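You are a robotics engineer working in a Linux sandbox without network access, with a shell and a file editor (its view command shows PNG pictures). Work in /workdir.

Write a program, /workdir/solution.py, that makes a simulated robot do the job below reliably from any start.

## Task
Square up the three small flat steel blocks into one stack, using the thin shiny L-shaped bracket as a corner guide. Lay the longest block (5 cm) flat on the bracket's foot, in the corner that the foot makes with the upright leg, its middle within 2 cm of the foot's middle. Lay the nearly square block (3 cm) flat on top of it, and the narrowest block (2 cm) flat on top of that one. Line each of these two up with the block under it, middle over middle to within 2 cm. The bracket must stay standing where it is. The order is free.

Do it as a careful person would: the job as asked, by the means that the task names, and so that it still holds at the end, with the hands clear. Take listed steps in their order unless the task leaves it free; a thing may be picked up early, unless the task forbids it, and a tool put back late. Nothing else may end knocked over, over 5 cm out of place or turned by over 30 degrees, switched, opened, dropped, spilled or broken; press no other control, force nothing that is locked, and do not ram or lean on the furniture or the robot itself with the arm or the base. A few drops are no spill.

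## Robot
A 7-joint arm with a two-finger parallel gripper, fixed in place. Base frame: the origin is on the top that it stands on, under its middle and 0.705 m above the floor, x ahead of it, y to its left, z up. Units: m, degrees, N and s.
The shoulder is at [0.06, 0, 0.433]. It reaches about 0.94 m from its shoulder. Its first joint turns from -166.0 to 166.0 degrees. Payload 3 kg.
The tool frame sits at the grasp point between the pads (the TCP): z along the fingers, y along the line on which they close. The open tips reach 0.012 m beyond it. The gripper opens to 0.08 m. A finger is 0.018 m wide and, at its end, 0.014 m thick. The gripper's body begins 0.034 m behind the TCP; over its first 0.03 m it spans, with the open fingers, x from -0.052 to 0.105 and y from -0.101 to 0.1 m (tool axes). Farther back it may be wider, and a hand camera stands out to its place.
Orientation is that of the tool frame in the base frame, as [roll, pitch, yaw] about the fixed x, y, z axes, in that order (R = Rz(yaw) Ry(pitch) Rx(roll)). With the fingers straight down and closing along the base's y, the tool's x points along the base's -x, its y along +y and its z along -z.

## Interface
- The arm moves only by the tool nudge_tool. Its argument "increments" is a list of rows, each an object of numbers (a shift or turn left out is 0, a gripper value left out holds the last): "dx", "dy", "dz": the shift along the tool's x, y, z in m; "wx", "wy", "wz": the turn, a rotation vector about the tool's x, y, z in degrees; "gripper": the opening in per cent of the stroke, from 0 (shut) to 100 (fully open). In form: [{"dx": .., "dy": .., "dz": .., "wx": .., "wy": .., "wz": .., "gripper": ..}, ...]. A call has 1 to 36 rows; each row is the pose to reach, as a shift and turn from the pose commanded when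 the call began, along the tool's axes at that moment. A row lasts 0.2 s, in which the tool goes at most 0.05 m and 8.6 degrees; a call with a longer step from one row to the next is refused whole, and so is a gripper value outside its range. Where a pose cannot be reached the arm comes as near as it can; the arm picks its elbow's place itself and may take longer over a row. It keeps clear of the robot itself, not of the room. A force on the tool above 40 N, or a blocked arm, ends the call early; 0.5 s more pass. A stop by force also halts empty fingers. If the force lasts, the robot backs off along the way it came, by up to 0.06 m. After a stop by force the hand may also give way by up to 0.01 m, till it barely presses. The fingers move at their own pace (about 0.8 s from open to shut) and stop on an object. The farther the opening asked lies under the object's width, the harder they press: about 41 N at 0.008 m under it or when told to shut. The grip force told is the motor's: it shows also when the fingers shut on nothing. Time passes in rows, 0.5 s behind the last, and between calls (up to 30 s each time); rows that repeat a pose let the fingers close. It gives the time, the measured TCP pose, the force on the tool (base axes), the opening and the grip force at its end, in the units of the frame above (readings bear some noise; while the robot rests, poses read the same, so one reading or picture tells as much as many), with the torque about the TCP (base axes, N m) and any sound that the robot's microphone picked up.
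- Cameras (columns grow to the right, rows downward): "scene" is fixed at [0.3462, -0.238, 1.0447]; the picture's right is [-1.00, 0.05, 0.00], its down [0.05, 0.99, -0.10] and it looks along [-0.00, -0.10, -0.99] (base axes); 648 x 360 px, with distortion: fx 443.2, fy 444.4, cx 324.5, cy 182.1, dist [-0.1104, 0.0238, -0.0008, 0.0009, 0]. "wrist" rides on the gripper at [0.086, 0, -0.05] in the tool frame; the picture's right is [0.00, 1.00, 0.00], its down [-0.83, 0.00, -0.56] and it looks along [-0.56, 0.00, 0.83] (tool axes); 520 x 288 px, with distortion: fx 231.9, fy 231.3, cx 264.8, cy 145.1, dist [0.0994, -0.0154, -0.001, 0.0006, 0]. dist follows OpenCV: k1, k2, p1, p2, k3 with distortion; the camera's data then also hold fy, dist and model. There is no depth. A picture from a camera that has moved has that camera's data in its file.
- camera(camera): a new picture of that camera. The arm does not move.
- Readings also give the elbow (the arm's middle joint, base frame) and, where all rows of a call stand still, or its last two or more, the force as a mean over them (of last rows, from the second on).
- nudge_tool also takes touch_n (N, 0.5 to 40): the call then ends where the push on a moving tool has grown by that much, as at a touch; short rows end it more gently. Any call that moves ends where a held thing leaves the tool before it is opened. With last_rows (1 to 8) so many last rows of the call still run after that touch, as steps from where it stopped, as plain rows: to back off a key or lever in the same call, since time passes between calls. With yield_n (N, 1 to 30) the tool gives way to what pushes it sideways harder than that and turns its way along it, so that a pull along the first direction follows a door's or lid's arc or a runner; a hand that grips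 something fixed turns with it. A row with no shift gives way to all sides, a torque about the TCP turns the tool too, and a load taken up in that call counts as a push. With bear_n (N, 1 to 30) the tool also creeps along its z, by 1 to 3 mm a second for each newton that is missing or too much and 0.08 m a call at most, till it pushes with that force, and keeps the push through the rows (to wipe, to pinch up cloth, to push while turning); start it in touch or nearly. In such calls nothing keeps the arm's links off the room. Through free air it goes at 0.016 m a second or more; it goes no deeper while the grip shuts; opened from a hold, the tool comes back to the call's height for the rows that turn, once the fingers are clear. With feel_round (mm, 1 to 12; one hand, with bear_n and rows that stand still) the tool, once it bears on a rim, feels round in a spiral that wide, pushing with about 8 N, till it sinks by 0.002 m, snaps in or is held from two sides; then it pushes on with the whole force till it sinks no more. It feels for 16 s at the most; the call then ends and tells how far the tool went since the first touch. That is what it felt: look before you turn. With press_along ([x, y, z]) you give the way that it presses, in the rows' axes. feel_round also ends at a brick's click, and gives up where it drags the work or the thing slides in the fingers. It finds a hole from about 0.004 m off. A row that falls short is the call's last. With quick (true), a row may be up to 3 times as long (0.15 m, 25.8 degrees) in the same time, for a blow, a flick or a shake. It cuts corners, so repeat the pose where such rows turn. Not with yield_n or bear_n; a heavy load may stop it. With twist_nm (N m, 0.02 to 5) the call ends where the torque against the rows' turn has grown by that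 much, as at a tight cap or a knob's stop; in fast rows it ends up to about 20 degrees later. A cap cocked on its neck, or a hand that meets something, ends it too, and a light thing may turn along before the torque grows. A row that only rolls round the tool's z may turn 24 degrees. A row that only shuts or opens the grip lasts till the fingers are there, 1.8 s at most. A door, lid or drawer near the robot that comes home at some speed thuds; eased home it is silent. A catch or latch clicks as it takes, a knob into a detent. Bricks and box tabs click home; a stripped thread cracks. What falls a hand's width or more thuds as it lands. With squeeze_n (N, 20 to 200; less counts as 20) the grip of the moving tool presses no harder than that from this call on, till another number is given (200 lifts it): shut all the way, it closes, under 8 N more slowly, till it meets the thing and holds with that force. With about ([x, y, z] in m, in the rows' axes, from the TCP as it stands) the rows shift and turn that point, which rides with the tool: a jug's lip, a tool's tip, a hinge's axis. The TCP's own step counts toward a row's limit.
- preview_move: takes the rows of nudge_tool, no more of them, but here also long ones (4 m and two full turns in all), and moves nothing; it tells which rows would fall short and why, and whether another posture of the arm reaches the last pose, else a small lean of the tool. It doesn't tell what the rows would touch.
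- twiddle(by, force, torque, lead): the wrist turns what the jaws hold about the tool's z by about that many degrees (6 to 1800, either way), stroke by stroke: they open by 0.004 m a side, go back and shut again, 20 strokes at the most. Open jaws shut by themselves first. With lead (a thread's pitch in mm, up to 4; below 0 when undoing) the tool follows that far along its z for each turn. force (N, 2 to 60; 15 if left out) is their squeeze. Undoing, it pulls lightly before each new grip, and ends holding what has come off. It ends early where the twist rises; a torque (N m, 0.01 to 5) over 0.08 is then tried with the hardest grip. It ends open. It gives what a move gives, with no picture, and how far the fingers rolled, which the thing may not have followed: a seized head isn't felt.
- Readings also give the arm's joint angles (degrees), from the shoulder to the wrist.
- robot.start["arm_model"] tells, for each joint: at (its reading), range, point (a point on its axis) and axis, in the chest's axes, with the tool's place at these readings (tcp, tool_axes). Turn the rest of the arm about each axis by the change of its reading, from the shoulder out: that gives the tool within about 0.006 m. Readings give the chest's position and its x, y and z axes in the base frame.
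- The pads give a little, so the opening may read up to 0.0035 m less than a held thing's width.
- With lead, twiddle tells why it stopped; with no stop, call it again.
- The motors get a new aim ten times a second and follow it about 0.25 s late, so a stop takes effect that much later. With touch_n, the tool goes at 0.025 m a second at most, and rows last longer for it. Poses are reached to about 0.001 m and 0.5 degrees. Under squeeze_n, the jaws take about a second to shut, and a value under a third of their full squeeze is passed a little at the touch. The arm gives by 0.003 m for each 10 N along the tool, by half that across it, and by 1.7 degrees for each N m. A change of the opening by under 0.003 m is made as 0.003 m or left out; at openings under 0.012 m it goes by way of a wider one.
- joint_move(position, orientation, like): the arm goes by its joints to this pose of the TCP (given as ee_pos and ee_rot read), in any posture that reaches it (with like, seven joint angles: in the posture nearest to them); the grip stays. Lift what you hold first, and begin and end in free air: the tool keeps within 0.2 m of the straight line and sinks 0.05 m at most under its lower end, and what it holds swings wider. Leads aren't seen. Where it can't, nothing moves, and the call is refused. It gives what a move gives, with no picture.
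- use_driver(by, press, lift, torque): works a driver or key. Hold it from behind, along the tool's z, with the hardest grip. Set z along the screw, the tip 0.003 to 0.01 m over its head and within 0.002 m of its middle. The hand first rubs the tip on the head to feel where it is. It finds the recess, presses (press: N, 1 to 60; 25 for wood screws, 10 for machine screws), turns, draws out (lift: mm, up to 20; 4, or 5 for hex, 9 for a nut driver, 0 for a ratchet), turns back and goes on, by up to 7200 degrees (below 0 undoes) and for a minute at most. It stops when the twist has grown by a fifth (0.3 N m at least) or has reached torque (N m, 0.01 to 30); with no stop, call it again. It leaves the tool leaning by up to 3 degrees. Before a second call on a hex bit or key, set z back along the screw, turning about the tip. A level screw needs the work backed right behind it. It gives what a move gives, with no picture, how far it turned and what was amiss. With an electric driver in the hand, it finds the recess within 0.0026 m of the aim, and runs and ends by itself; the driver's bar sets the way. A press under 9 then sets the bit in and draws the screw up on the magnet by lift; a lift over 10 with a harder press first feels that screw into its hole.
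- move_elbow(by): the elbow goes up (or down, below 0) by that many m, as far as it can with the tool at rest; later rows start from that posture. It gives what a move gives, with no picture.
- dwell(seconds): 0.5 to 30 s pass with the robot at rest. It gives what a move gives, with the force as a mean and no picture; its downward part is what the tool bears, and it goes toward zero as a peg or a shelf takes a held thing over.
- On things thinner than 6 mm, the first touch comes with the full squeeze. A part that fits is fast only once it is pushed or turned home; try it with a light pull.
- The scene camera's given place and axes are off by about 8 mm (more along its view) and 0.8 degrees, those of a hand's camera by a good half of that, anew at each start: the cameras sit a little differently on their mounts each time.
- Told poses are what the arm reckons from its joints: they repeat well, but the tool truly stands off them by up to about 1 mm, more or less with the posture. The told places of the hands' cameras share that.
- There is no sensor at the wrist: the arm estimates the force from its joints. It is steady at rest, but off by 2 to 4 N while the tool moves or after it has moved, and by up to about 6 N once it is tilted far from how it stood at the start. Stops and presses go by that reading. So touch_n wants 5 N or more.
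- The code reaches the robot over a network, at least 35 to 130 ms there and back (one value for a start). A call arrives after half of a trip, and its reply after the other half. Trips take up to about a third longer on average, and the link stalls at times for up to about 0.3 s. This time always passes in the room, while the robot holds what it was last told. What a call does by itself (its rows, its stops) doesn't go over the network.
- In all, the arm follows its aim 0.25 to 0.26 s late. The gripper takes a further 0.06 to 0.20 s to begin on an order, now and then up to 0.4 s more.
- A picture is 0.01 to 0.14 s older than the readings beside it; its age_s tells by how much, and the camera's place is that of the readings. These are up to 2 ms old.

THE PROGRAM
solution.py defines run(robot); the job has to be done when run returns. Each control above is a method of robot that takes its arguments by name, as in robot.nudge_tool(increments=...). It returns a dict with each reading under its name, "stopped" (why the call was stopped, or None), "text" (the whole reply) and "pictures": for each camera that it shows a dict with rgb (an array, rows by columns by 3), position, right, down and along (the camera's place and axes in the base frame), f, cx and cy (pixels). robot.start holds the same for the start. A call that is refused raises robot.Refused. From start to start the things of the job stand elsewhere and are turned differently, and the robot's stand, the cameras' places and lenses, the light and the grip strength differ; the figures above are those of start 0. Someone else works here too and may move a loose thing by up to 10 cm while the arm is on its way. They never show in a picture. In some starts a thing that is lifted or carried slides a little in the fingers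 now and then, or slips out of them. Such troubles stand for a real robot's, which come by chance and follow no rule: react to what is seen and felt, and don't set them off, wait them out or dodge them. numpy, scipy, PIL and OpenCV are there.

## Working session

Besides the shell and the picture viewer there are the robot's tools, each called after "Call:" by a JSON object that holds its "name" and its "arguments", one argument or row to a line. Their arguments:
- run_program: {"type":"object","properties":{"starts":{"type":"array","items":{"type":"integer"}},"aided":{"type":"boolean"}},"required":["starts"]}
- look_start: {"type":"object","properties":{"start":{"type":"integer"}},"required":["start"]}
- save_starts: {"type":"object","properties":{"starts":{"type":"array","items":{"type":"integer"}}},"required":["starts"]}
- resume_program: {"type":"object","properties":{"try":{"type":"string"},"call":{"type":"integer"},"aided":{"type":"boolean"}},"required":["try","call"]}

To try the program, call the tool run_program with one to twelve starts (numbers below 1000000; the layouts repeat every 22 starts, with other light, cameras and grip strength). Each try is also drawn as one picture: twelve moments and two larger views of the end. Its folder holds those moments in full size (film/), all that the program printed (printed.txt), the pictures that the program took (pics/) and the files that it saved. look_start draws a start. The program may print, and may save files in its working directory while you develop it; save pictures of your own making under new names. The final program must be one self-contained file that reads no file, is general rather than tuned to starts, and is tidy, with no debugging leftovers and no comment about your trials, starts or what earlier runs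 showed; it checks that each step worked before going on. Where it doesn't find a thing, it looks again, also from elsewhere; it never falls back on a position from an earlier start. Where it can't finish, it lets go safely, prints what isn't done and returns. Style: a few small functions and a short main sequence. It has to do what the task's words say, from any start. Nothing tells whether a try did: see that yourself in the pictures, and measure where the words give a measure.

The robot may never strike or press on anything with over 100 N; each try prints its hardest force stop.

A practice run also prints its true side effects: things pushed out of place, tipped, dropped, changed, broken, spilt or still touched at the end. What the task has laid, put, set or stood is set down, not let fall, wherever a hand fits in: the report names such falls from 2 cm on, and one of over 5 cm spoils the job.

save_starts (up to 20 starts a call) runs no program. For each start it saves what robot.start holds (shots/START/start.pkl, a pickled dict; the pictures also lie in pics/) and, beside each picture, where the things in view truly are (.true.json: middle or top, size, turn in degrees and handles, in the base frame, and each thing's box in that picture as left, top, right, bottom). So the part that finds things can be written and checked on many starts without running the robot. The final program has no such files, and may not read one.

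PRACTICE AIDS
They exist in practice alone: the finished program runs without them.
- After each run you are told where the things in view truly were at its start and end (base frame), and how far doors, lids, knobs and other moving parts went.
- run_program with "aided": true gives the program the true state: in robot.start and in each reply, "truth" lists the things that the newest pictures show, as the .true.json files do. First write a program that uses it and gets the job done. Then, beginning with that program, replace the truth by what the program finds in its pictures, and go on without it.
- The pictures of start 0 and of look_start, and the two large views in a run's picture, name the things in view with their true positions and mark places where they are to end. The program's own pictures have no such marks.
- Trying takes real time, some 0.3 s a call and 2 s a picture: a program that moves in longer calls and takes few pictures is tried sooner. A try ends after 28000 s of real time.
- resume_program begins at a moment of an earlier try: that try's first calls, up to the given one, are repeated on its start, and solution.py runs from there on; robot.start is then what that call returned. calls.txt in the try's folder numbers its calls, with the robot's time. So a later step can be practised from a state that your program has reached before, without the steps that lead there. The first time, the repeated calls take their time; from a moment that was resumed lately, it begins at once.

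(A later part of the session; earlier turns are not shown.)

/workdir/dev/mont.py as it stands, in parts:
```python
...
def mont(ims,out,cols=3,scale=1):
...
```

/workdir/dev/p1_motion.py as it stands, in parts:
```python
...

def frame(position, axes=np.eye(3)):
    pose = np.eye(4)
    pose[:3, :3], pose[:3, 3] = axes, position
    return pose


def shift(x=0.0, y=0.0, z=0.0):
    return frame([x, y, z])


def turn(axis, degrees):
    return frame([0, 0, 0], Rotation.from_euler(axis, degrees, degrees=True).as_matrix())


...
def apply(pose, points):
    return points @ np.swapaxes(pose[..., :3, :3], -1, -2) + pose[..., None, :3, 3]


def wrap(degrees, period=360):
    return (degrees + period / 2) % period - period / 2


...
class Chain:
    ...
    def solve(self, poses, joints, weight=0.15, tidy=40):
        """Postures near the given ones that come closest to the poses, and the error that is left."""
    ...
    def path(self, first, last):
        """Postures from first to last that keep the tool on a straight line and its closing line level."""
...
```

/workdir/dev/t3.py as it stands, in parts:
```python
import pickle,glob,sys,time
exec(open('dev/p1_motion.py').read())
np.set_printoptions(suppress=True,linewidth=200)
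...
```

```bash
cd /workdir; cat solution.py | tail -120; cat shots/0/pics/000_scene.true.json | head -80
```

```text
        self.point = np.array(model["point"]) + start["chest position"]
        self.axis = np.array(model["axis"]) / np.linalg.norm(model["axis"], axis=1)[:, None]
        self.home = frame(np.add(model["tcp"], start["chest position"]), read_pose(start)[:3, :3])

    def forward(self, joints):
        """Tool poses, and the axis and a point of each joint."""
        pose, axes, points = np.tile(np.eye(4), (len(joints), 1, 1)), [], []
        for angle, axis, point in zip((joints - self.at).T, self.axis, self.point):
            axes.append(pose[:, :3, :3] @ axis)
            points.append(pose[:, :3, :3] @ point + pose[:, :3, 3])
            pose[:, :3, :3] = pose[:, :3, :3] @ Rotation.from_rotvec(angle[:, None] * axis).as_matrix()
            pose[:, :3, 3] = points[-1] - pose[:, :3, :3] @ point
        return pose @ self.home, np.stack(axes, 1), np.stack(points, 1)

    def azimuth(self, poses):
        return np.degrees(np.arctan2(poses[..., 1, 3] - self.point[0, 1], poses[..., 0, 3] - self.point[0, 0]))

    def solve(self, poses, joints=None):
        """Elbow-up postures for the poses, and whether each one is reached."""
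        low, high = self.low + 0.04, self.high - 0.04
        if joints is None:
            joints = np.tile([0.0, 35, 0, 115, 0, 30, 0], (len(poses), 1))
            joints[:, 0] = self.azimuth(poses)
            joints[:, 6] = wrap(joints[:, 0] - heading_of(poses) + 225) - 45
            joints = np.clip(np.radians(joints), low + 0.1, high - 0.1)
        for step in range(60):
            now, axes, points = self.forward(joints)
            twist = Rotation.from_matrix(poses[:, :3, :3] @ now[:, :3, :3].transpose(0, 2, 1)).as_rotvec()
            error = np.c_[poses[:, :3, 3] - now[:, :3, 3], 0.15 * twist]
            jacobian = np.concatenate([np.cross(axes, now[:, None, :3, 3] - points), 0.15 * axes], 2)
            room = np.clip(np.minimum(joints - low, high - joints) / 0.2, 0.02, 1)
            weighted, jacobian = jacobian * room[..., None], jacobian.transpose(0, 2, 1)
            inverse = weighted @ np.linalg.inv(jacobian @ weighted + 5e-5 * np.eye(6))
            pull = 0.3 * (np.clip(joints, low + 0.25, high - 0.25) - joints) - joints * [0, 0, 0.15, 0, 0.08, 0, 0]
            pull = pull[..., None] * (step < 40)
            move = (pull + inverse @ (error[..., None] - jacobian @ pull))[..., 0]
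            joints = np.clip(joints + move / np.maximum(1, np.abs(move).max(1) / 0.25)[:, None], low, high)
        return joints, np.linalg.norm(error, axis=1) < 5e-4


class Arm:
    """Moves the arm, keeps its commanded pose and raises a Setback when a move is cut short."""

    def __init__(self, robot):
        self.robot, self.chain = robot, Chain(robot.start)
        self.reply, self.pose = robot.start, read_pose(robot.start)

    def call(self, control, goal, **arguments):
        try:
            self.reply = control(**arguments)
        except self.robot.Refused as refusal:
            raise Setback(f"a move was refused: {refusal}") from None
        measured = read_pose(self.reply)
        arrived = not self.reply["stopped"] and np.linalg.norm((measured - goal)[:3, 3]) < 0.004
        self.pose = goal if arrived else measured
        if not arrived:
            raise Setback(self.reply["stopped"] or "the arm fell short")

    def glide(self, goal, speed=0.1, **options):
        """A straight move."""
        change = np.linalg.inv(self.pose) @ goal
        change = np.r_[change[:3, 3], Rotation.from_matrix(change[:3, :3]).as_rotvec(degrees=True)]
        count = int(min(35, 1 + max(np.linalg.norm(change[:3]) / (0.2 * speed), np.linalg.norm(change[3:]) / 5)))
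        rows = [dict(zip(("dx", "dy", "dz", "wx", "wy", "wz"), (change * min(1, row / count)).tolist()))
                for row in range(1, count + 2)]
        self.call(self.robot.nudge_tool, goal, increments=rows, **options)

    def grip(self, opening):
        self.call(self.robot.nudge_tool, self.pose, increments=[{"gripper": min(100, opening / 0.0008)}])

    def rise(self):
        if self.pose[2, 3] < HOVER - 0.005:
            self.glide(at_height(self.pose, HOVER))

    def travel(self, goal, posture):
        """Goes over the things, in short joint moves along a straight line, to a pose in free air."""
        self.rise()
        joints = np.radians(self.reply["joint angles"])
        ends = np.array([self.pose, goal])
        headings, leans = heading_of(ends), np.degrees(np.arcsin(ends[:, 2, 0]))
        spin = np.diff(self.chain.azimuth(ends))[0] - np.degrees(posture - joints)[[4, 6]].sum() * 1.0
        headings[1] = headings[0] + spin + wrap(headings[1] - headings[0] - spin)
        count = int(1 + max(np.linalg.norm((goal - self.pose)[:3, 3]) / 0.2, abs(np.diff(headings)[0]) / 50))
        stops = np.array([tool_pose(*stop) for stop in zip(
            *(np.linspace(a, b, count + 1) for a, b in (ends[:, :3, 3], headings, leans)))])
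        postures, _ = self.chain.solve(stops, np.linspace(joints, posture, count + 1))
        for stop, like in [*zip(self.chain.forward(postures)[0][1:-1], postures[1:-1]), (goal, posture)]:
            self.call(self.robot.joint_move, stop, position=stop[:3, 3].tolist(), like=np.degrees(like).tolist(),
                      orientation=Rotation.from_matrix(stop[:3, :3]).as_euler("xyz", degrees=True).tolist())

import pickle
def run(robot):
    A=Arm(robot); log=[]
    t={th['name']:th for th in robot.start['truth']}
    def pic(tag):
        r=robot.camera(camera='wrist'); t.update({th['name']:th for th in r['truth']})
        log.append(dict(tag=tag,pic=r['pictures']['wrist'],truth=r['truth'],cmd=A.pose.copy(),reply={k:v for k,v in A.reply.items() if k not in('truth','pictures')}))
    def look(tag,point,headings,lean,z):
        Ts=[]
        for h in headings:
            T=tool_pose([0,0,z],h,lean); cam=apply(T,np.array([[.086,0,-.05]]))[0]; d=T[:3,:3]@[-.56,0,.83]
            hit=cam-d*cam[2]/d[2]; Ts.append(shift(point[0]-hit[0],point[1]-hit[1])@T)
        q,ok=A.chain.solve(np.array(Ts))
        for T,qq,o in zip(Ts,q,ok):
            if not o: continue
            try: A.travel(T,qq)
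            except Setback as e: print(tag,'setback',e,T[:3,3].round(3),heading_of(T),np.degrees(qq).round()); continue
            pic(tag); return True
        print(tag,'no pose')
    names=['angle bracket','50 mm gauge block','30 mm gauge block','20 mm gauge block']
    for n in names:
        c=t[n]['centre']; az=np.degrees(np.arctan2(c[1],c[0]-.06))
        look('high '+n,c,az+180+np.array([0,45,-45,90,-90,180]),0,.19)
    b=t[names[0]]
    for h,l in ((0,0),(90,0),(270,0),(180,25)):
        look('cal',b['centre'],b['yaw']+h+np.array([0,30,-30]),l,HOVER)
    for n in names[1:]:
        k=t[n]
        look('hover '+n,k['centre'],k['yaw']+np.array([0,180,90,270]),25,HOVER)
    pickle.dump(log,open('log.pkl','wb'))
{"time_s": 0.0, "things": [{"name": "50 mm gauge block", "centre": [0.68, -0.544, 0.005], "size": [0.05, 0.035, 0.009], "yaw": 167.0, "tilt": 0, "foot_top_z": [0.0, 0.009], "box": [178, 93, 201, 111]}, {"name": "angle bracket", "centre": [0.555, -0.475, 0.03], "size": [0.06, 0.04, 0.06], "yaw": -156.0, "tilt": 0, "foot_top_z": [0.0, 0.06], "box": [220, 115, 254, 140]}, {"name": "30 mm gauge block", "centre": [0.352, -0.261, 0.005], "size": [0.03, 0.035, 0.009], "yaw": -154.0, "tilt": 0, "foot_top_z": [0.0, 0.009], "box": [317, 202, 334, 221]}, {"name": "20 mm gauge block", "centre": [0.184, -0.307, 0.005], "size": [0.02, 0.035, 0.009], "yaw": 30.0, "tilt": 0, "foot_top_z": [0.0, 0.009], "box": [387, 181, 402, 198]}]}
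```

```bash
cd /workdir; cat dev/mont.py; cat > dev/v1.py <<'E'
import pickle,sys,cv2,numpy as np
sys.path.insert(0,'dev')
from mont import mont
for s in sys.argv[1:]:
    log=pickle.load(open(f'runs/007_start{s}/log.pkl','rb'))
    ims=[]
    for e in log:
        im=e['pic']['rgb'][...,::-1].copy(); cv2.putText(im,e['tag'],(5,15),0,.5,(0,255,0),1); ims.append(im)
    mont(ims,f'pics/v_{s}.png',3,1.0)
E
python3 dev/v1.py 1 9
```

```text
import sys,cv2,numpy as np
def mont(ims,out,cols=3,scale=1):
    ims=[cv2.resize(i,None,fx=scale,fy=scale,interpolation=cv2.INTER_CUBIC if scale>1 else cv2.INTER_AREA) if scale!=1 else i.copy() for i in ims]
    h=max(i.shape[0] for i in ims); w=max(i.shape[1] for i in ims)
    rows=(len(ims)+cols-1)//cols
    M=np.zeros((rows*h,cols*w,3),np.uint8)
    for k,i in enumerate(ims):
        if i.ndim==2: i=cv2.cvtColor(i,cv2.COLOR_GRAY2BGR)
        cv2.putText(i,str(k),(3,14),0,.5,(0,255,255),1)
        M[k//cols*h:k//cols*h+i.shape[0],k%cols*w:k%cols*w+i.shape[1]]=i
    cv2.imwrite(out,M)
if __name__=='__main__':
    mont([cv2.imread(f) for f in sys.argv[4:]],sys.argv[1],int(sys.argv[2]),float(sys.argv[3]))
```

View /workdir/pics/v_1.png

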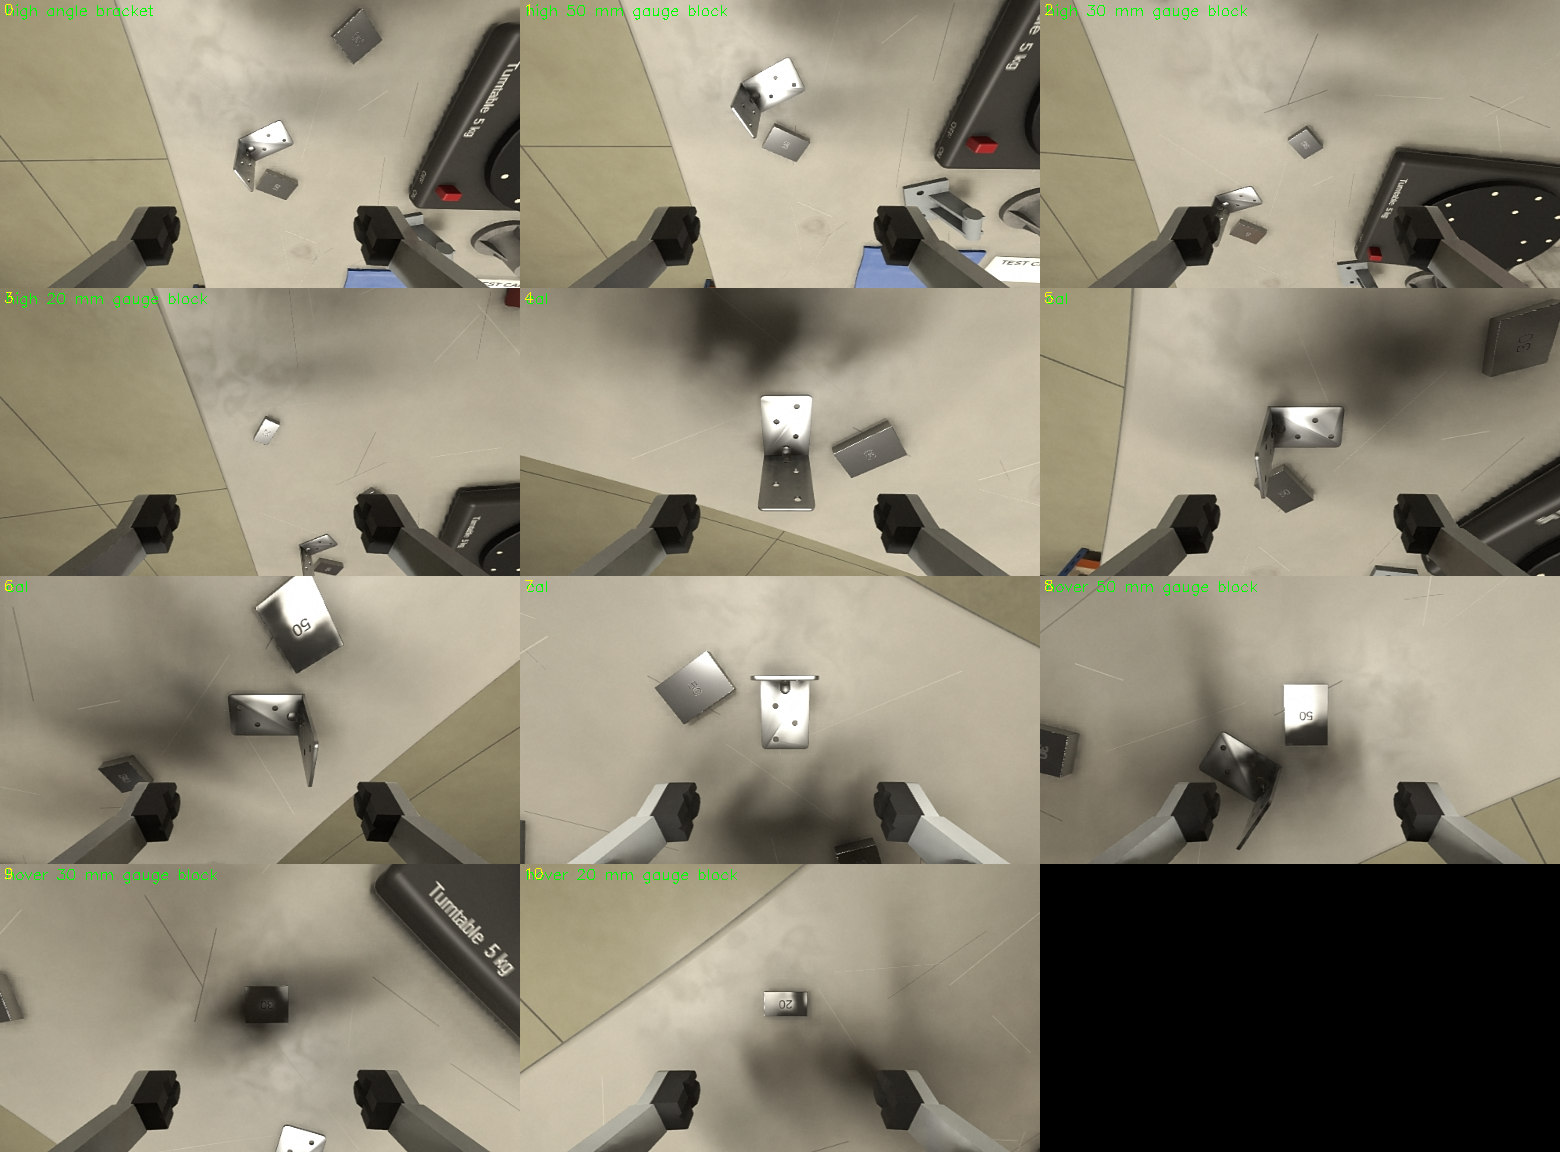

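View /workdir/pics/v_9.png

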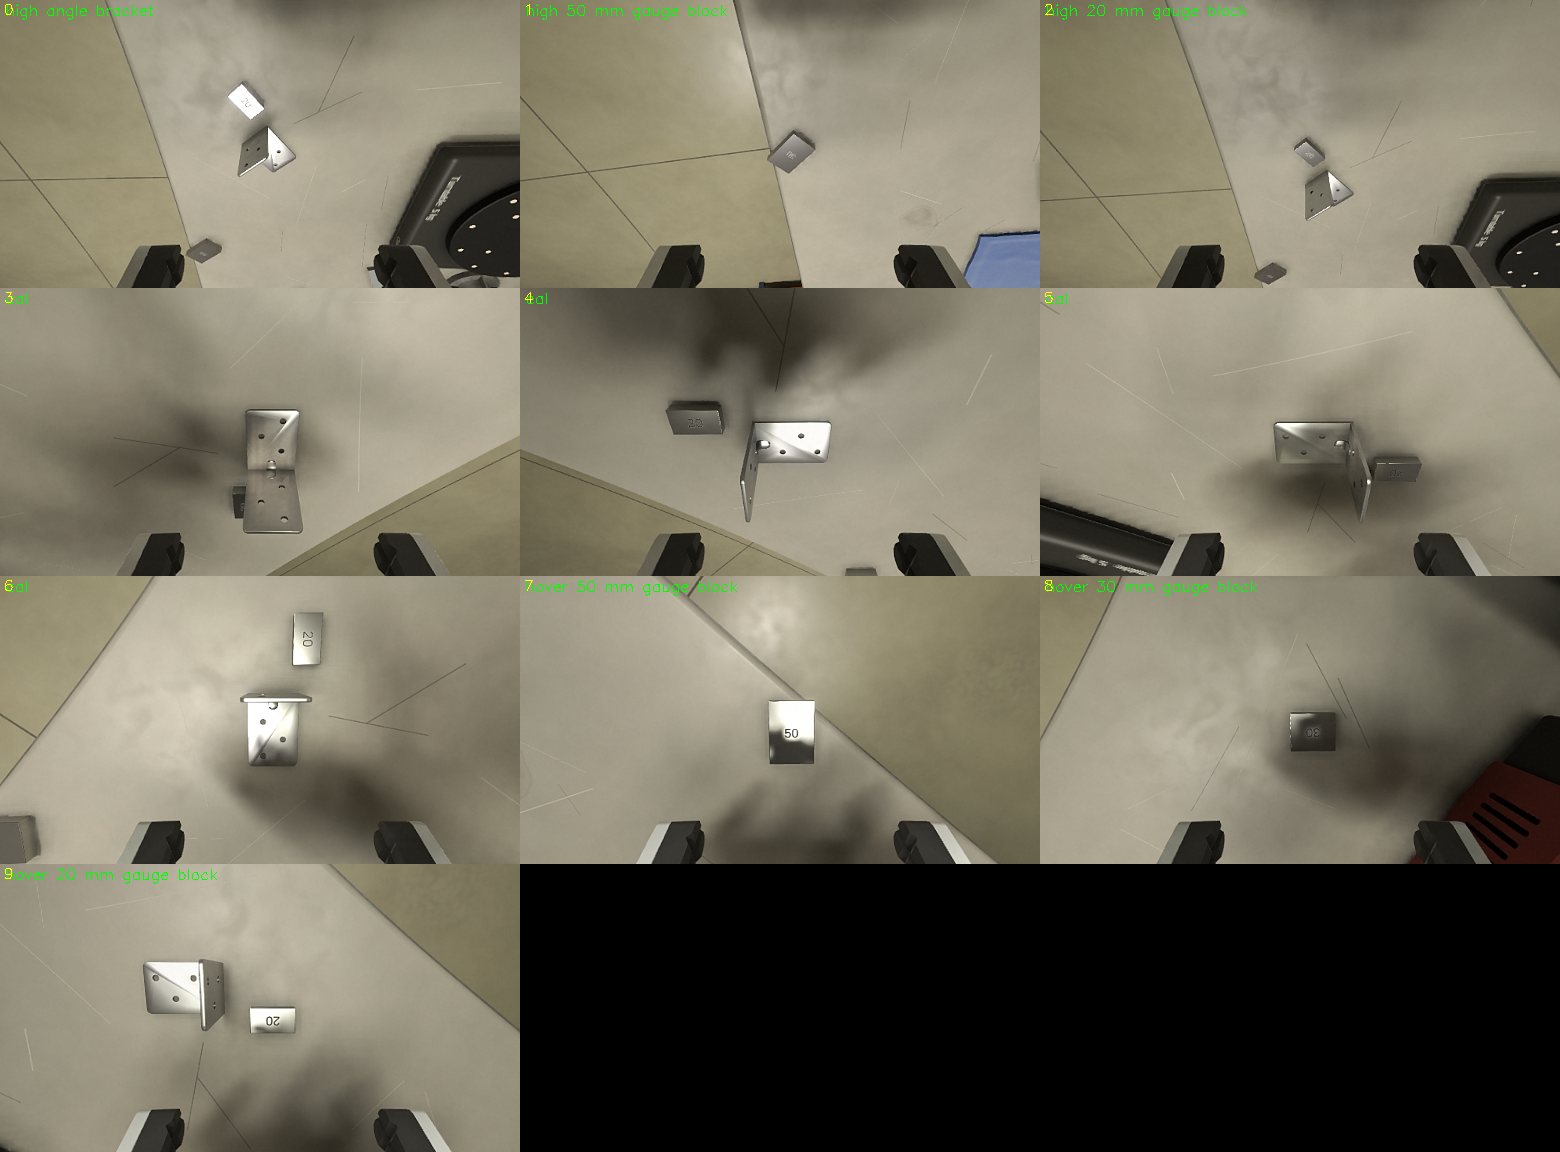

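```bash
cd /workdir; cat > dev/v2.py <<'E'
import pickle,sys,cv2,numpy as np
sys.path.insert(0,'dev')
from mont import mont
def field(rgb):
    tone=cv2.GaussianBlur(np.log(rgb.astype(np.float32)+30),(0,0),0.7)
    g=(cv2.Scharr(tone,-1,1,0)+1j*cv2.Scharr(tone,-1,0,1))/32
    g=g-(cv2.medianBlur(np.float32(g.real),5)*0)
    soft=cv2.GaussianBlur(np.float32(g.real),(0,0),3)+1j*cv2.GaussianBlur(np.float32(g.imag),(0,0),3)
    f=(g**2).mean(2); h=((g-soft)**2).mean(2)
    return np.sqrt(np.abs(f)),np.sqrt(np.abs(h))
ims=[]
for s,k in ((1,2),(1,9),(9,5),(9,8),(5,0),(13,1)):
    log=pickle.load(open(f'runs/007_start{s}/log.pkl','rb'))
    rgb=log[k]['pic']['rgb']; a,b=field(rgb)
    print(np.percentile(a,[50,75,90]),np.percentile(b,[50,75,90]))
    lsd=cv2.createLineSegmentDetector(0,1.0,0.6,1.0)
    gray=cv2.cvtColor(rgb,cv2.COLOR_RGB2GRAY); gray=np.uint8(np.log((gray+30.)/30)*113)
    L=lsd.detect(cv2.GaussianBlur(gray,(0,0),.7))[0][:,0]
    L=L[np.hypot(*(L[:,:2]-L[:,2:]).T)>8]
    im=rgb[...,::-1].copy()
    for l in L: cv2.line(im,tuple(l[:2].round().astype(int)),tuple(l[2:].round().astype(int)),(0,0,255))
    print(len(L))
    ims+=[im,np.uint8(np.clip(a/.05,0,1)*255),np.uint8(np.clip(np.minimum(a,b)/.05,0,1)*255)]
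mont(ims,'pics/v.png',3,1)
E
python3 dev/v2.py
```

```text
[0.00414343 0.00838546 0.04285684] [0.00302577 0.00733682 0.03413843]
128
[0.00409899 0.00885823 0.0313858 ] [0.00290416 0.00571769 0.02762002]
105
[0.00326593 0.00742362 0.02109415] [0.00224545 0.00390997 0.01726994]
103
[0.00409274 0.00817651 0.01838003] [0.00265549 0.00456121 0.0117748 ]
70
[0.00625285 0.01348961 0.05062057] [0.0054102  0.01314243 0.04287597]
144
[0.00373587 0.0093619  0.05178561] [0.00265035 0.00883587 0.03850512]
134
```

View /workdir/pics/v.png

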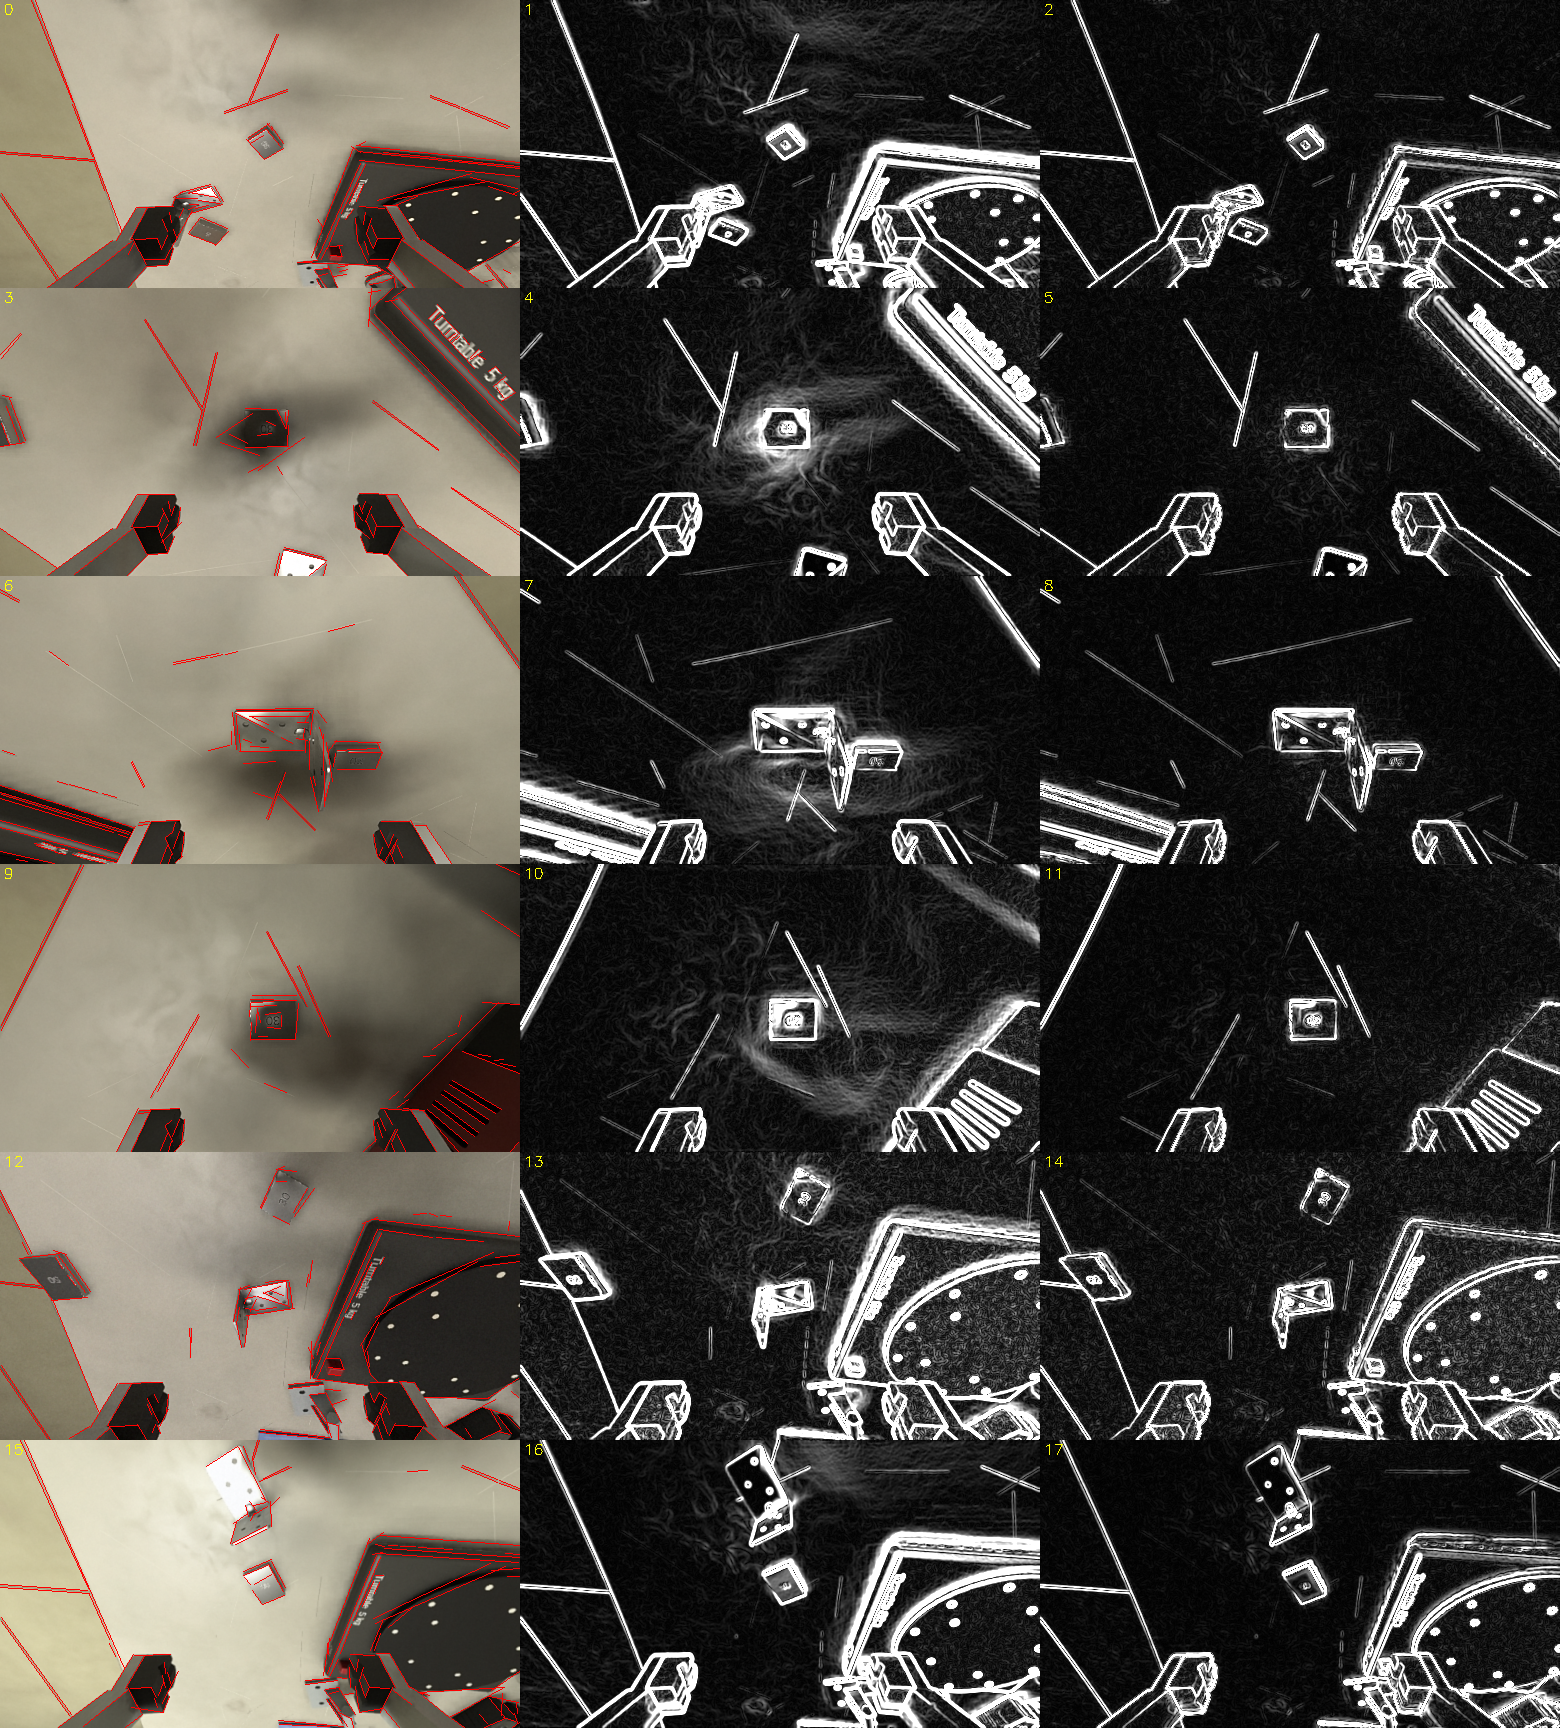

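```bash
cd /workdir; python3 - <<'E'
import re
s=open('dev/p1_motion.py').read()
s=s.replace('''def frame(position, axes=np.eye(3)):
    pose = np.eye(4)
    pose[:3, :3], pose[:3, 3] = axes, position
    return pose
''','''def frame(position, axes=np.eye(3)):
    pose = np.zeros(np.shape(position)[:-1] + (4, 4))
    pose[..., :3, :3], pose[..., :3, 3], pose[..., 3, 3] = axes, position, 1
    return pose


def screw(motion):
    """Poses from shifts and rotation vectors."""
    axes = Rotation.from_rotvec(motion[..., 3:].reshape(-1, 3)).as_matrix()
    return frame(motion[..., :3], axes.reshape(motion.shape[:-1] + (3, 3)))
''')
open('dev/p1_motion.py','w').write(s)
E
cat > dev/p2_vision.py <<'E'


# ---------------------------------------------------------------- vision

class Shape:
    """A solid made of boxes (lowest and highest corner), with points along its edges."""

    def __init__(self, name, *boxes):
        self.name, self.boxes = name, np.array(boxes)
        corners = [np.array(list(itertools.product(*box.T))) for box in self.boxes]
        self.edges = np.array([(a, b) for box in corners for a, b in itertools.combinations(box, 2)
                               if np.count_nonzero(b - a) == 1 and np.linalg.norm(b - a) > 0.005])
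        rows = []
        for a, b in self.edges:
            length = np.linalg.norm(b - a)
            rows += [(a + (b - a) * at / length, (b - a) / length)
                     for at in np.linspace(0.003, length - 0.003, int(length / 0.003))]
        self.points, self.tangents = np.array(rows).transpose(1, 0, 2)

    def crossing(self, eye, points, margin):
        """How far along the rays from the eye to the points they enter the solid; inf where they miss it."""
        first = np.inf
        for low, high in self.boxes:
            with np.errstate(divide="ignore", invalid="ignore"):
                a, b = (low - margin - eye) / (points - eye), (high + margin - eye) / (points - eye)
            enter, leave = np.minimum(a, b).max(-1), np.maximum(a, b).min(-1)
            first = np.minimum(first, np.where(enter < leave, enter, np.inf))
        return first


BRACKET = Shape("bracket", [[-0.03, -0.02, 0], [0.03, 0.02, SHEET]], [[-0.03, -0.02, 0], [SHEET - 0.03, 0.02, 0.06]])
BLOCKS = [Shape(f"{length * 100:.0f} cm block", [[-length / 2, -WIDTH / 2, 0], [length / 2, WIDTH / 2, THICK]])
          for length in (0.05, 0.03, 0.02)]
FLAT = np.array([0.01, 0.01, 0, 0, 0, 0.3])


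class View:
    """A picture, its camera and its sharp edges. Pixels are complex numbers: column + 1j * row."""

    def __init__(self, picture, mount=np.eye(4)):
        self.rgb, self.lens = picture["rgb"], np.array(picture["dist"], float)
        self.matrix = np.array([[picture["f"], 0, picture["cx"]], [0, picture["fy"], picture["cy"]], [0, 0, 1]])
        axes = np.array([picture[axis] for axis in ("right", "down", "along")]).T
        self.pose = frame(picture["position"], Rotation.from_matrix(axes).as_matrix()) @ mount
        self.tone = cv2.GaussianBlur(np.log(self.rgb.astype(np.float32) + 30), (0, 0), 0.7)
        fields = [((cv2.Scharr(tone, -1, 1, 0) + 1j * cv2.Scharr(tone, -1, 0, 1)) ** 2).mean(2) / 32 ** 2
                  for tone in (self.tone, self.tone - cv2.GaussianBlur(self.tone, (0, 0), 3))]
        self.strength = np.sqrt(np.minimum(*np.abs(fields)))
        self.doubled = np.exp(1j * np.angle(fields[1])).astype(np.complex64)
        self.floor = 0.004 + 2 * np.median(self.strength)
        self.known = np.pad(np.ones(np.subtract(self.strength.shape, 6)), 3)

    def project(self, points):
        """Pixels of points given in the camera's frame."""
        flat = (points[..., 0] + 1j * points[..., 1]) / np.maximum(points[..., 2], 0.01)
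        square = np.minimum(np.abs(flat) ** 2, 2.5)
        k1, k2, p1, p2 = self.lens[:4]
        flat = flat * (1 + k1 * square + k2 * square ** 2) + 2 * square * (p2 + 1j * p1) + flat ** 2 * (p2 - 1j * p1)
        (fx, _, cx), (_, fy, cy) = self.matrix[:2]
        return fx * flat.real + cx + 1j * (fy * flat.imag + cy)

    def ground(self, pixels, z):
        """Where the rays through the pixels come down to a height."""
        flat = cv2.undistortPoints(np.c_[pixels.real, pixels.imag][:, None], self.matrix, self.lens)[:, 0]
        rays = np.c_[flat, np.ones(len(flat))] @ self.pose[:3, :3].T
        return self.pose[:3, 3] + rays * ((z - self.pose[2, 3]) / np.minimum(rays[:, 2], -0.01))[:, None]

    @staticmethod
    def read(image, pixels, order=0):
        return ndimage.map_coordinates(image, [pixels.imag, pixels.real], order=order)

    def outline(self, shape, poses, step=1):
        """Pixels and normals of a shape's edge points at poses in the camera's frame, and what each point counts."""
        points, tangents = shape.points[::step], shape.tangents[::step]
        pixels = self.project(apply(poses, points))
        along = self.project(apply(poses, points + 1e-4 * tangents)) - pixels
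        depth = shape.crossing(np.linalg.inv(poses)[:, None, :3, 3], points, -2e-4)
        length = np.abs(along) / np.abs(along).max(1, keepdims=True)
        return pixels, 1j * np.exp(1j * np.angle(along)), length * np.select([depth > 9, depth > 1], [1, 0.3])

    def nearest_edges(self, pixels, normals, reach):
        """The offset along each normal of the best edge of that direction, and its merit from 0 to 1."""
        offsets = np.arange(-reach - 0.5, reach + 0.6, 0.5)
        spots = pixels[..., None] + normals[..., None] * offsets
        profile = self.read(self.strength, spots, 1)
        before, peak, after = profile[..., :-2], profile[..., 1:-1], profile[..., 2:]
        agree = (self.read(self.doubled, spots[..., 1:-1]) * normals[..., None].conj() ** 2).real
        merit = (peak >= np.maximum(before, after)) * np.clip(4 * agree - 2.4, 0, 1)
        merit = merit * np.clip(peak / self.floor - 0.7, 0, 1)
        best = (merit * peak ** 0.3 * np.exp(-(offsets[1:-1] / reach) ** 2)).argmax(-1)[..., None]
        exact = offsets[1:-1] + 0.25 * (after - before) / np.maximum(2 * peak - before - after, 1e-6)
        return np.take_along_axis(exact, best, -1)[..., 0], np.take_along_axis(merit, best, -1)[..., 0]

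    def guesses(self, shape, level=0.0):
        """Flat poses that lay an edge of the shape on a straight line of the picture, the likeliest first."""
        gray = np.uint8(113 * (self.tone.mean(2) - np.log(30)))
        lines = cv2.createLineSegmentDetector(0, 1.0, 0.6, 1.0).detect(gray)[0][:, 0].astype(float)
        ends = lines[:, ::2] + 1j * lines[:, 1::2]
        ends = ends[(np.abs(ends[:, 0] - ends[:, 1]) > 6) & (self.read(self.known, ends.mean(1)) > 0)]
        found = []
        for a, b in shape.edges[shape.edges[:, 0, 2] == shape.edges[:, 1, 2]]:
            p, q = (self.ground(ends.ravel(), level + a[2]) @ [1, 1j, 0]).reshape(-1, 2).T
            a, b = a @ [1, 1j, 0], b @ [1, 1j, 0]
            fits = (np.abs(q - p) > 0.25 * abs(b - a)) & (np.abs(q - p) < abs(b - a) + 0.008)
            for p, q in ((p[fits], q[fits]), (q[fits], p[fits])):
                spin = np.exp(1j * np.angle((q - p) / (b - a)))
                for part in (0, 0.5, 1):
                    centre = p + part * (q - p) - spin * (a + part * (b - a))
                    found.append(np.c_[centre.real, centre.imag, np.angle(spin if shape is BRACKET else spin ** 2)])
        found = np.concatenate(found)
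        found = found[np.unique(np.round(found / [0.002, 0.002, 0.08]), axis=0, return_index=True)[1]]
        motion = np.zeros((len(found), 6))
        motion[:, [0, 1, 5]], motion[:, 2] = found / [1, 1, 1 if shape is BRACKET else 2], level
        poses = screw(motion)
        pixels, normals, weights = self.outline(shape, np.linalg.inv(self.pose) @ poses, 2)
        field = ndimage.gaussian_filter(self.doubled * np.clip(self.strength / self.floor - 0.7, 0, 1), 1.2)
        agree = np.clip(2 * (self.read(field * self.known, pixels) * normals.conj() ** 2).real, -0.5, 1)
        return poses[np.argsort(-(agree * weights).sum(1) / weights.sum(1))]


def fit(shape, views, poses, spread, mount_spread=np.zeros(6), reaches=(5, 4, 3, 2, 2)):
    """Moves each pose, and the camera on its mount, within the spreads till the outline lies on the edges."""
    spread = np.r_[spread, mount_spread]
    probes = np.r_[np.zeros((1, 12)), 0.01 * np.diag(spread)[spread > 0]]
    state, unit = np.zeros((len(poses), len(probes) - 1)), np.eye(len(probes) - 1)
    for reach in reaches:
        motion = 100 * state @ probes[1:] + probes[:, None]
        matrix, vector = unit, -state
        for view in views:
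            seen = np.linalg.inv(view.pose @ screw(motion[..., 6:])) @ poses @ screw(motion[..., :6])
            pixels, normals, weights = view.outline(shape, seen[0])
            offsets, merit = view.nearest_edges(pixels, normals, reach)
            slopes = 100 * ((view.project(apply(seen[1:], shape.points)) - pixels) * normals.conj()).real
            weights = 0.2 * weights * merit * view.read(view.known, pixels) / (1 + (2 * offsets / reach) ** 2)
            matrix = matrix + np.einsum("inp,jnp->nij", slopes * weights, slopes)
            vector = vector + np.einsum("inp,np->ni", slopes * weights, offsets)
        state = state + np.linalg.solve(matrix, vector[..., None])[..., 0]
    motion = 100 * state @ probes[1:]
    return poses @ screw(motion[:, :6]), screw(motion[:, 6:])


def rate(shape, view, poses):
    """The share of the outline that lies on edges, the share that is in view, and how busy the surround is."""
    seen = np.linalg.inv(view.pose) @ poses
    pixels, normals, weights = view.outline(shape, seen)
    known = view.read(view.known, pixels)
    rim = weights * (shape.crossing(np.linalg.inv(seen)[:, None, :3, 3], shape.points, -2e-4) > 9)
    merit = view.nearest_edges(pixels, normals, 1.5)[1]
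    around = np.concatenate([shape.points + sign * 0.008 * np.cross(shape.tangents, [0, 0, 1]) for sign in (1, -1)])
    outside = shape.crossing(np.linalg.inv(seen)[:, None, :3, 3], around, 0.005) > 9
    spots = view.project(apply(seen, around))
    outside = outside * view.read(view.known, spots)
    busy = (outside * (view.read(view.strength, spots) > 2 * view.floor)).sum(1) / (1 + outside.sum(1))
    return (merit * rim * known).sum(1) / (1e-6 + (rim * known).sum(1)), (rim * known).sum(1) / rim.sum(1), busy
E
cat > dev/lib.py <<'E'
import pickle,sys,itertools,time,glob,json
exec(open('/workdir/dev/p1_motion.py').read())
SHEET,WIDTH,THICK=0.0025,0.035,0.009
exec(open('/workdir/dev/p2_vision.py').read())
sys.path.insert(0,'/workdir/dev')
from mont import mont
NAME={'angle bracket':BRACKET,'50 mm gauge block':BLOCKS[0],'30 mm gauge block':BLOCKS[1],'20 mm gauge block':BLOCKS[2]}
def true_poses(truth):
    out={}
    for t in truth:
        if t['name'] in NAME:
            c=t['centre']; z=c[2]-t['size'][2]/2
            out[NAME[t['name']]]=shift(c[0],c[1],0 if z<0.0012 else z)@turn('z',t['yaw'])
    return out
def draw(im,view,shape,pose,col,S=1):
    px,n,w=view.outline(shape,np.linalg.inv(view.pose)@pose[None])
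    for p,ww in zip(px[0],w[0]):
        if ww>0: cv2.circle(im,(int(round((p.real+.5)*S-.5)),int(round((p.imag+.5)*S-.5))),1 if ww>.31 and S>1 else 0,col,-1)
def yaw(p): return np.degrees(np.arctan2(p[...,1,0],p[...,0,0]))
E
cat > dev/t4.py <<'E'
from lib import *
np.set_printoptions(precision=2,suppress=True,linewidth=200)
for s in (0,1,2,3,5,6,7,8,9,10,13,14):
    log=pickle.load(open(f'/workdir/runs/007_start{s}/log.pkl','rb'))
    cal=[e for e in log if e['tag']=='cal']
    views=[View(e['pic']) for e in cal]
    tp=true_poses(cal[-1]['truth'])[BRACKET]
    t0=time.time()
    P,M=fit(BRACKET,views,tp[None],FLAT,[.004]*3+[.008]*3,(10,8,6,5,4,3,2,2,2))
    print(s,len(views),'dt %.2f'%(time.time()-t0),'err',(P[0]-tp)[:2,3]*1e3,round(wrap(yaw(P[0])-yaw(tp)),1),'mount',M[0,:3,3]*1e3,Rotation.from_matrix(M[0,:3,:3]).as_rotvec(degrees=True))
    ims=[]
    errs=[]
    for e in log:
        v=View(e['pic'],M[0]); S=2
        im=cv2.resize(v.rgb[...,::-1],None,fx=S,fy=S,interpolation=cv2.INTER_CUBIC)
        for sh,p in true_poses(e['truth']).items():
            Q,_=fit(sh,[v],p[None],FLAT)
            r=np.array(rate(sh,v,Q))[:,0]
            draw(im,v,sh,Q[0],(0,0,255),S)
            if r[1]>.9: errs.append(np.r_[(Q[0]-p)[:2,3]*1e3,wrap(yaw(Q[0])-yaw(p)),r])
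        ims.append(im)
    errs=np.array(errs); print('   median',np.median(np.abs(errs),0),'max',np.abs(errs).max(0),'min score',np.sort(errs[:,3])[:5])
    mont(ims[-6:],f'/workdir/pics/f_{s}.png',2,1)
E
cd dev; python3 t4.py
```

```text
0 4 dt 0.03 err [-0.69 -0.9 ] -0.3 mount [ 1.7   1.86 -0.49] [-0.22  0.03 -0.02]
   median [0.82 0.97 0.56 0.9  1.   0.  ] max [2.68 2.16 1.39 0.95 1.   0.07] min score [0.56 0.65 0.72 0.75 0.8 ]
1 4 dt 0.03 err [ 0.56 -0.12] 0.4 mount [-0.95  2.73 -8.61] [-0.44  0.08  0.08]
   median [0.83 0.5  0.52 0.89 1.   0.  ] max [3.69 3.73 1.32 1.   1.   0.69] min score [0.39 0.71 0.73 0.78 0.84]
2 4 dt 0.04 err [0.59 0.15] 0.4 mount [ 1.05 -4.83 -4.33] [ 0.32 -0.12 -0.12]
   median [0.59 0.44 0.27 0.91 1.   0.  ] max [3.36 1.59 1.83 1.   1.   0.07] min score [0.72 0.77 0.78 0.82 0.85]
3 4 dt 0.03 err [0.1  0.24] -0.2 mount [-3.13  1.62 -1.74] [-0.01 -0.03  0.06]
   median [0.33 0.35 0.59 0.92 1.   0.  ] max [1.7  1.04 1.16 0.98 1.   0.08] min score [0.67 0.79 0.85 0.86 0.86]
5 4 dt 0.03 err [0.72 0.21] 0.2 mount [-0.38 -1.29  2.93] [0.16 0.08 0.06]
   median [0.64 0.45 0.33 0.95 1.   0.  ] max [3.05 3.37 6.6  1.   1.   0.17] min score [0.14 0.71 0.87 0.87 0.9 ]
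6 4 dt 0.03 err [ 0.06 -0.28] -0.5 mount [ 2.3  -0.99 -3.15] [0.06 0.18 0.06]
   median [0.61 0.3  0.38 0.93 1.   0.  ] max [3.5  2.06 5.83 0.99 1.   0.57] min score [0.24 0.47 0.63 0.66 0.67]
7 4 dt 0.04 err [0.47 0.17] 0.3 mount [-0.69  1.28  0.11] [ 0.43 -0.25 -0.14]
   median [0.71 0.29 0.2  0.95 1.   0.  ] max [2.22 3.98 2.13 1.   1.   0.03] min score [0.76 0.82 0.86 0.86 0.9 ]
8 4 dt 0.03 err [-0.86 -0.45] 0.8 mount [ 0.18 -3.16 -0.06] [0.27 0.26 0.18]
   median [0.87 0.69 0.53 0.92 1.   0.  ] max [2.26 1.85 1.6  0.99 1.   0.09] min score [0.82 0.85 0.86 0.87 0.88]
9 4 dt 0.03 err [-0.61 -0.48] 0.1 mount [-5.59 -7.65 -1.28] [0.17 0.07 0.21]
   median [0.99 0.36 0.43 0.92 1.   0.  ] max [3.2  1.61 1.89 0.98 1.   0.75] min score [0.49 0.84 0.85 0.85 0.86]
10 4 dt 0.04 err [ 0.52 -0.22] -0.5 mount [ 0.55 -1.43  0.22] [0.37 0.26 0.16]
   median [0.47 0.49 0.7  0.93 1.   0.  ] max [3.36 3.71 2.11 0.97 1.   0.05] min score [0.69 0.73 0.78 0.8  0.88]
13 4 dt 0.03 err [ 0.22 -0.59] 0.1 mount [ 1.88  0.72 -9.52] [-0.25 -0.12 -0.13]
   median [0.69 0.64 0.7  0.88 1.   0.01] max [4.37 2.85 5.55 0.99 1.   0.29] min score [0.07 0.55 0.74 0.75 0.8 ]
14 4 dt 0.03 err [0.17 0.22] -0.5 mount [ 3.92  6.67 -6.67] [-0.23  0.26  0.06]
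   median [0.42 0.42 0.51 0.91 1.   0.  ] max [2.08 3.23 3.57 1.   1.   0.35] min score [0.27 0.52 0.58 0.78 0.83]
```

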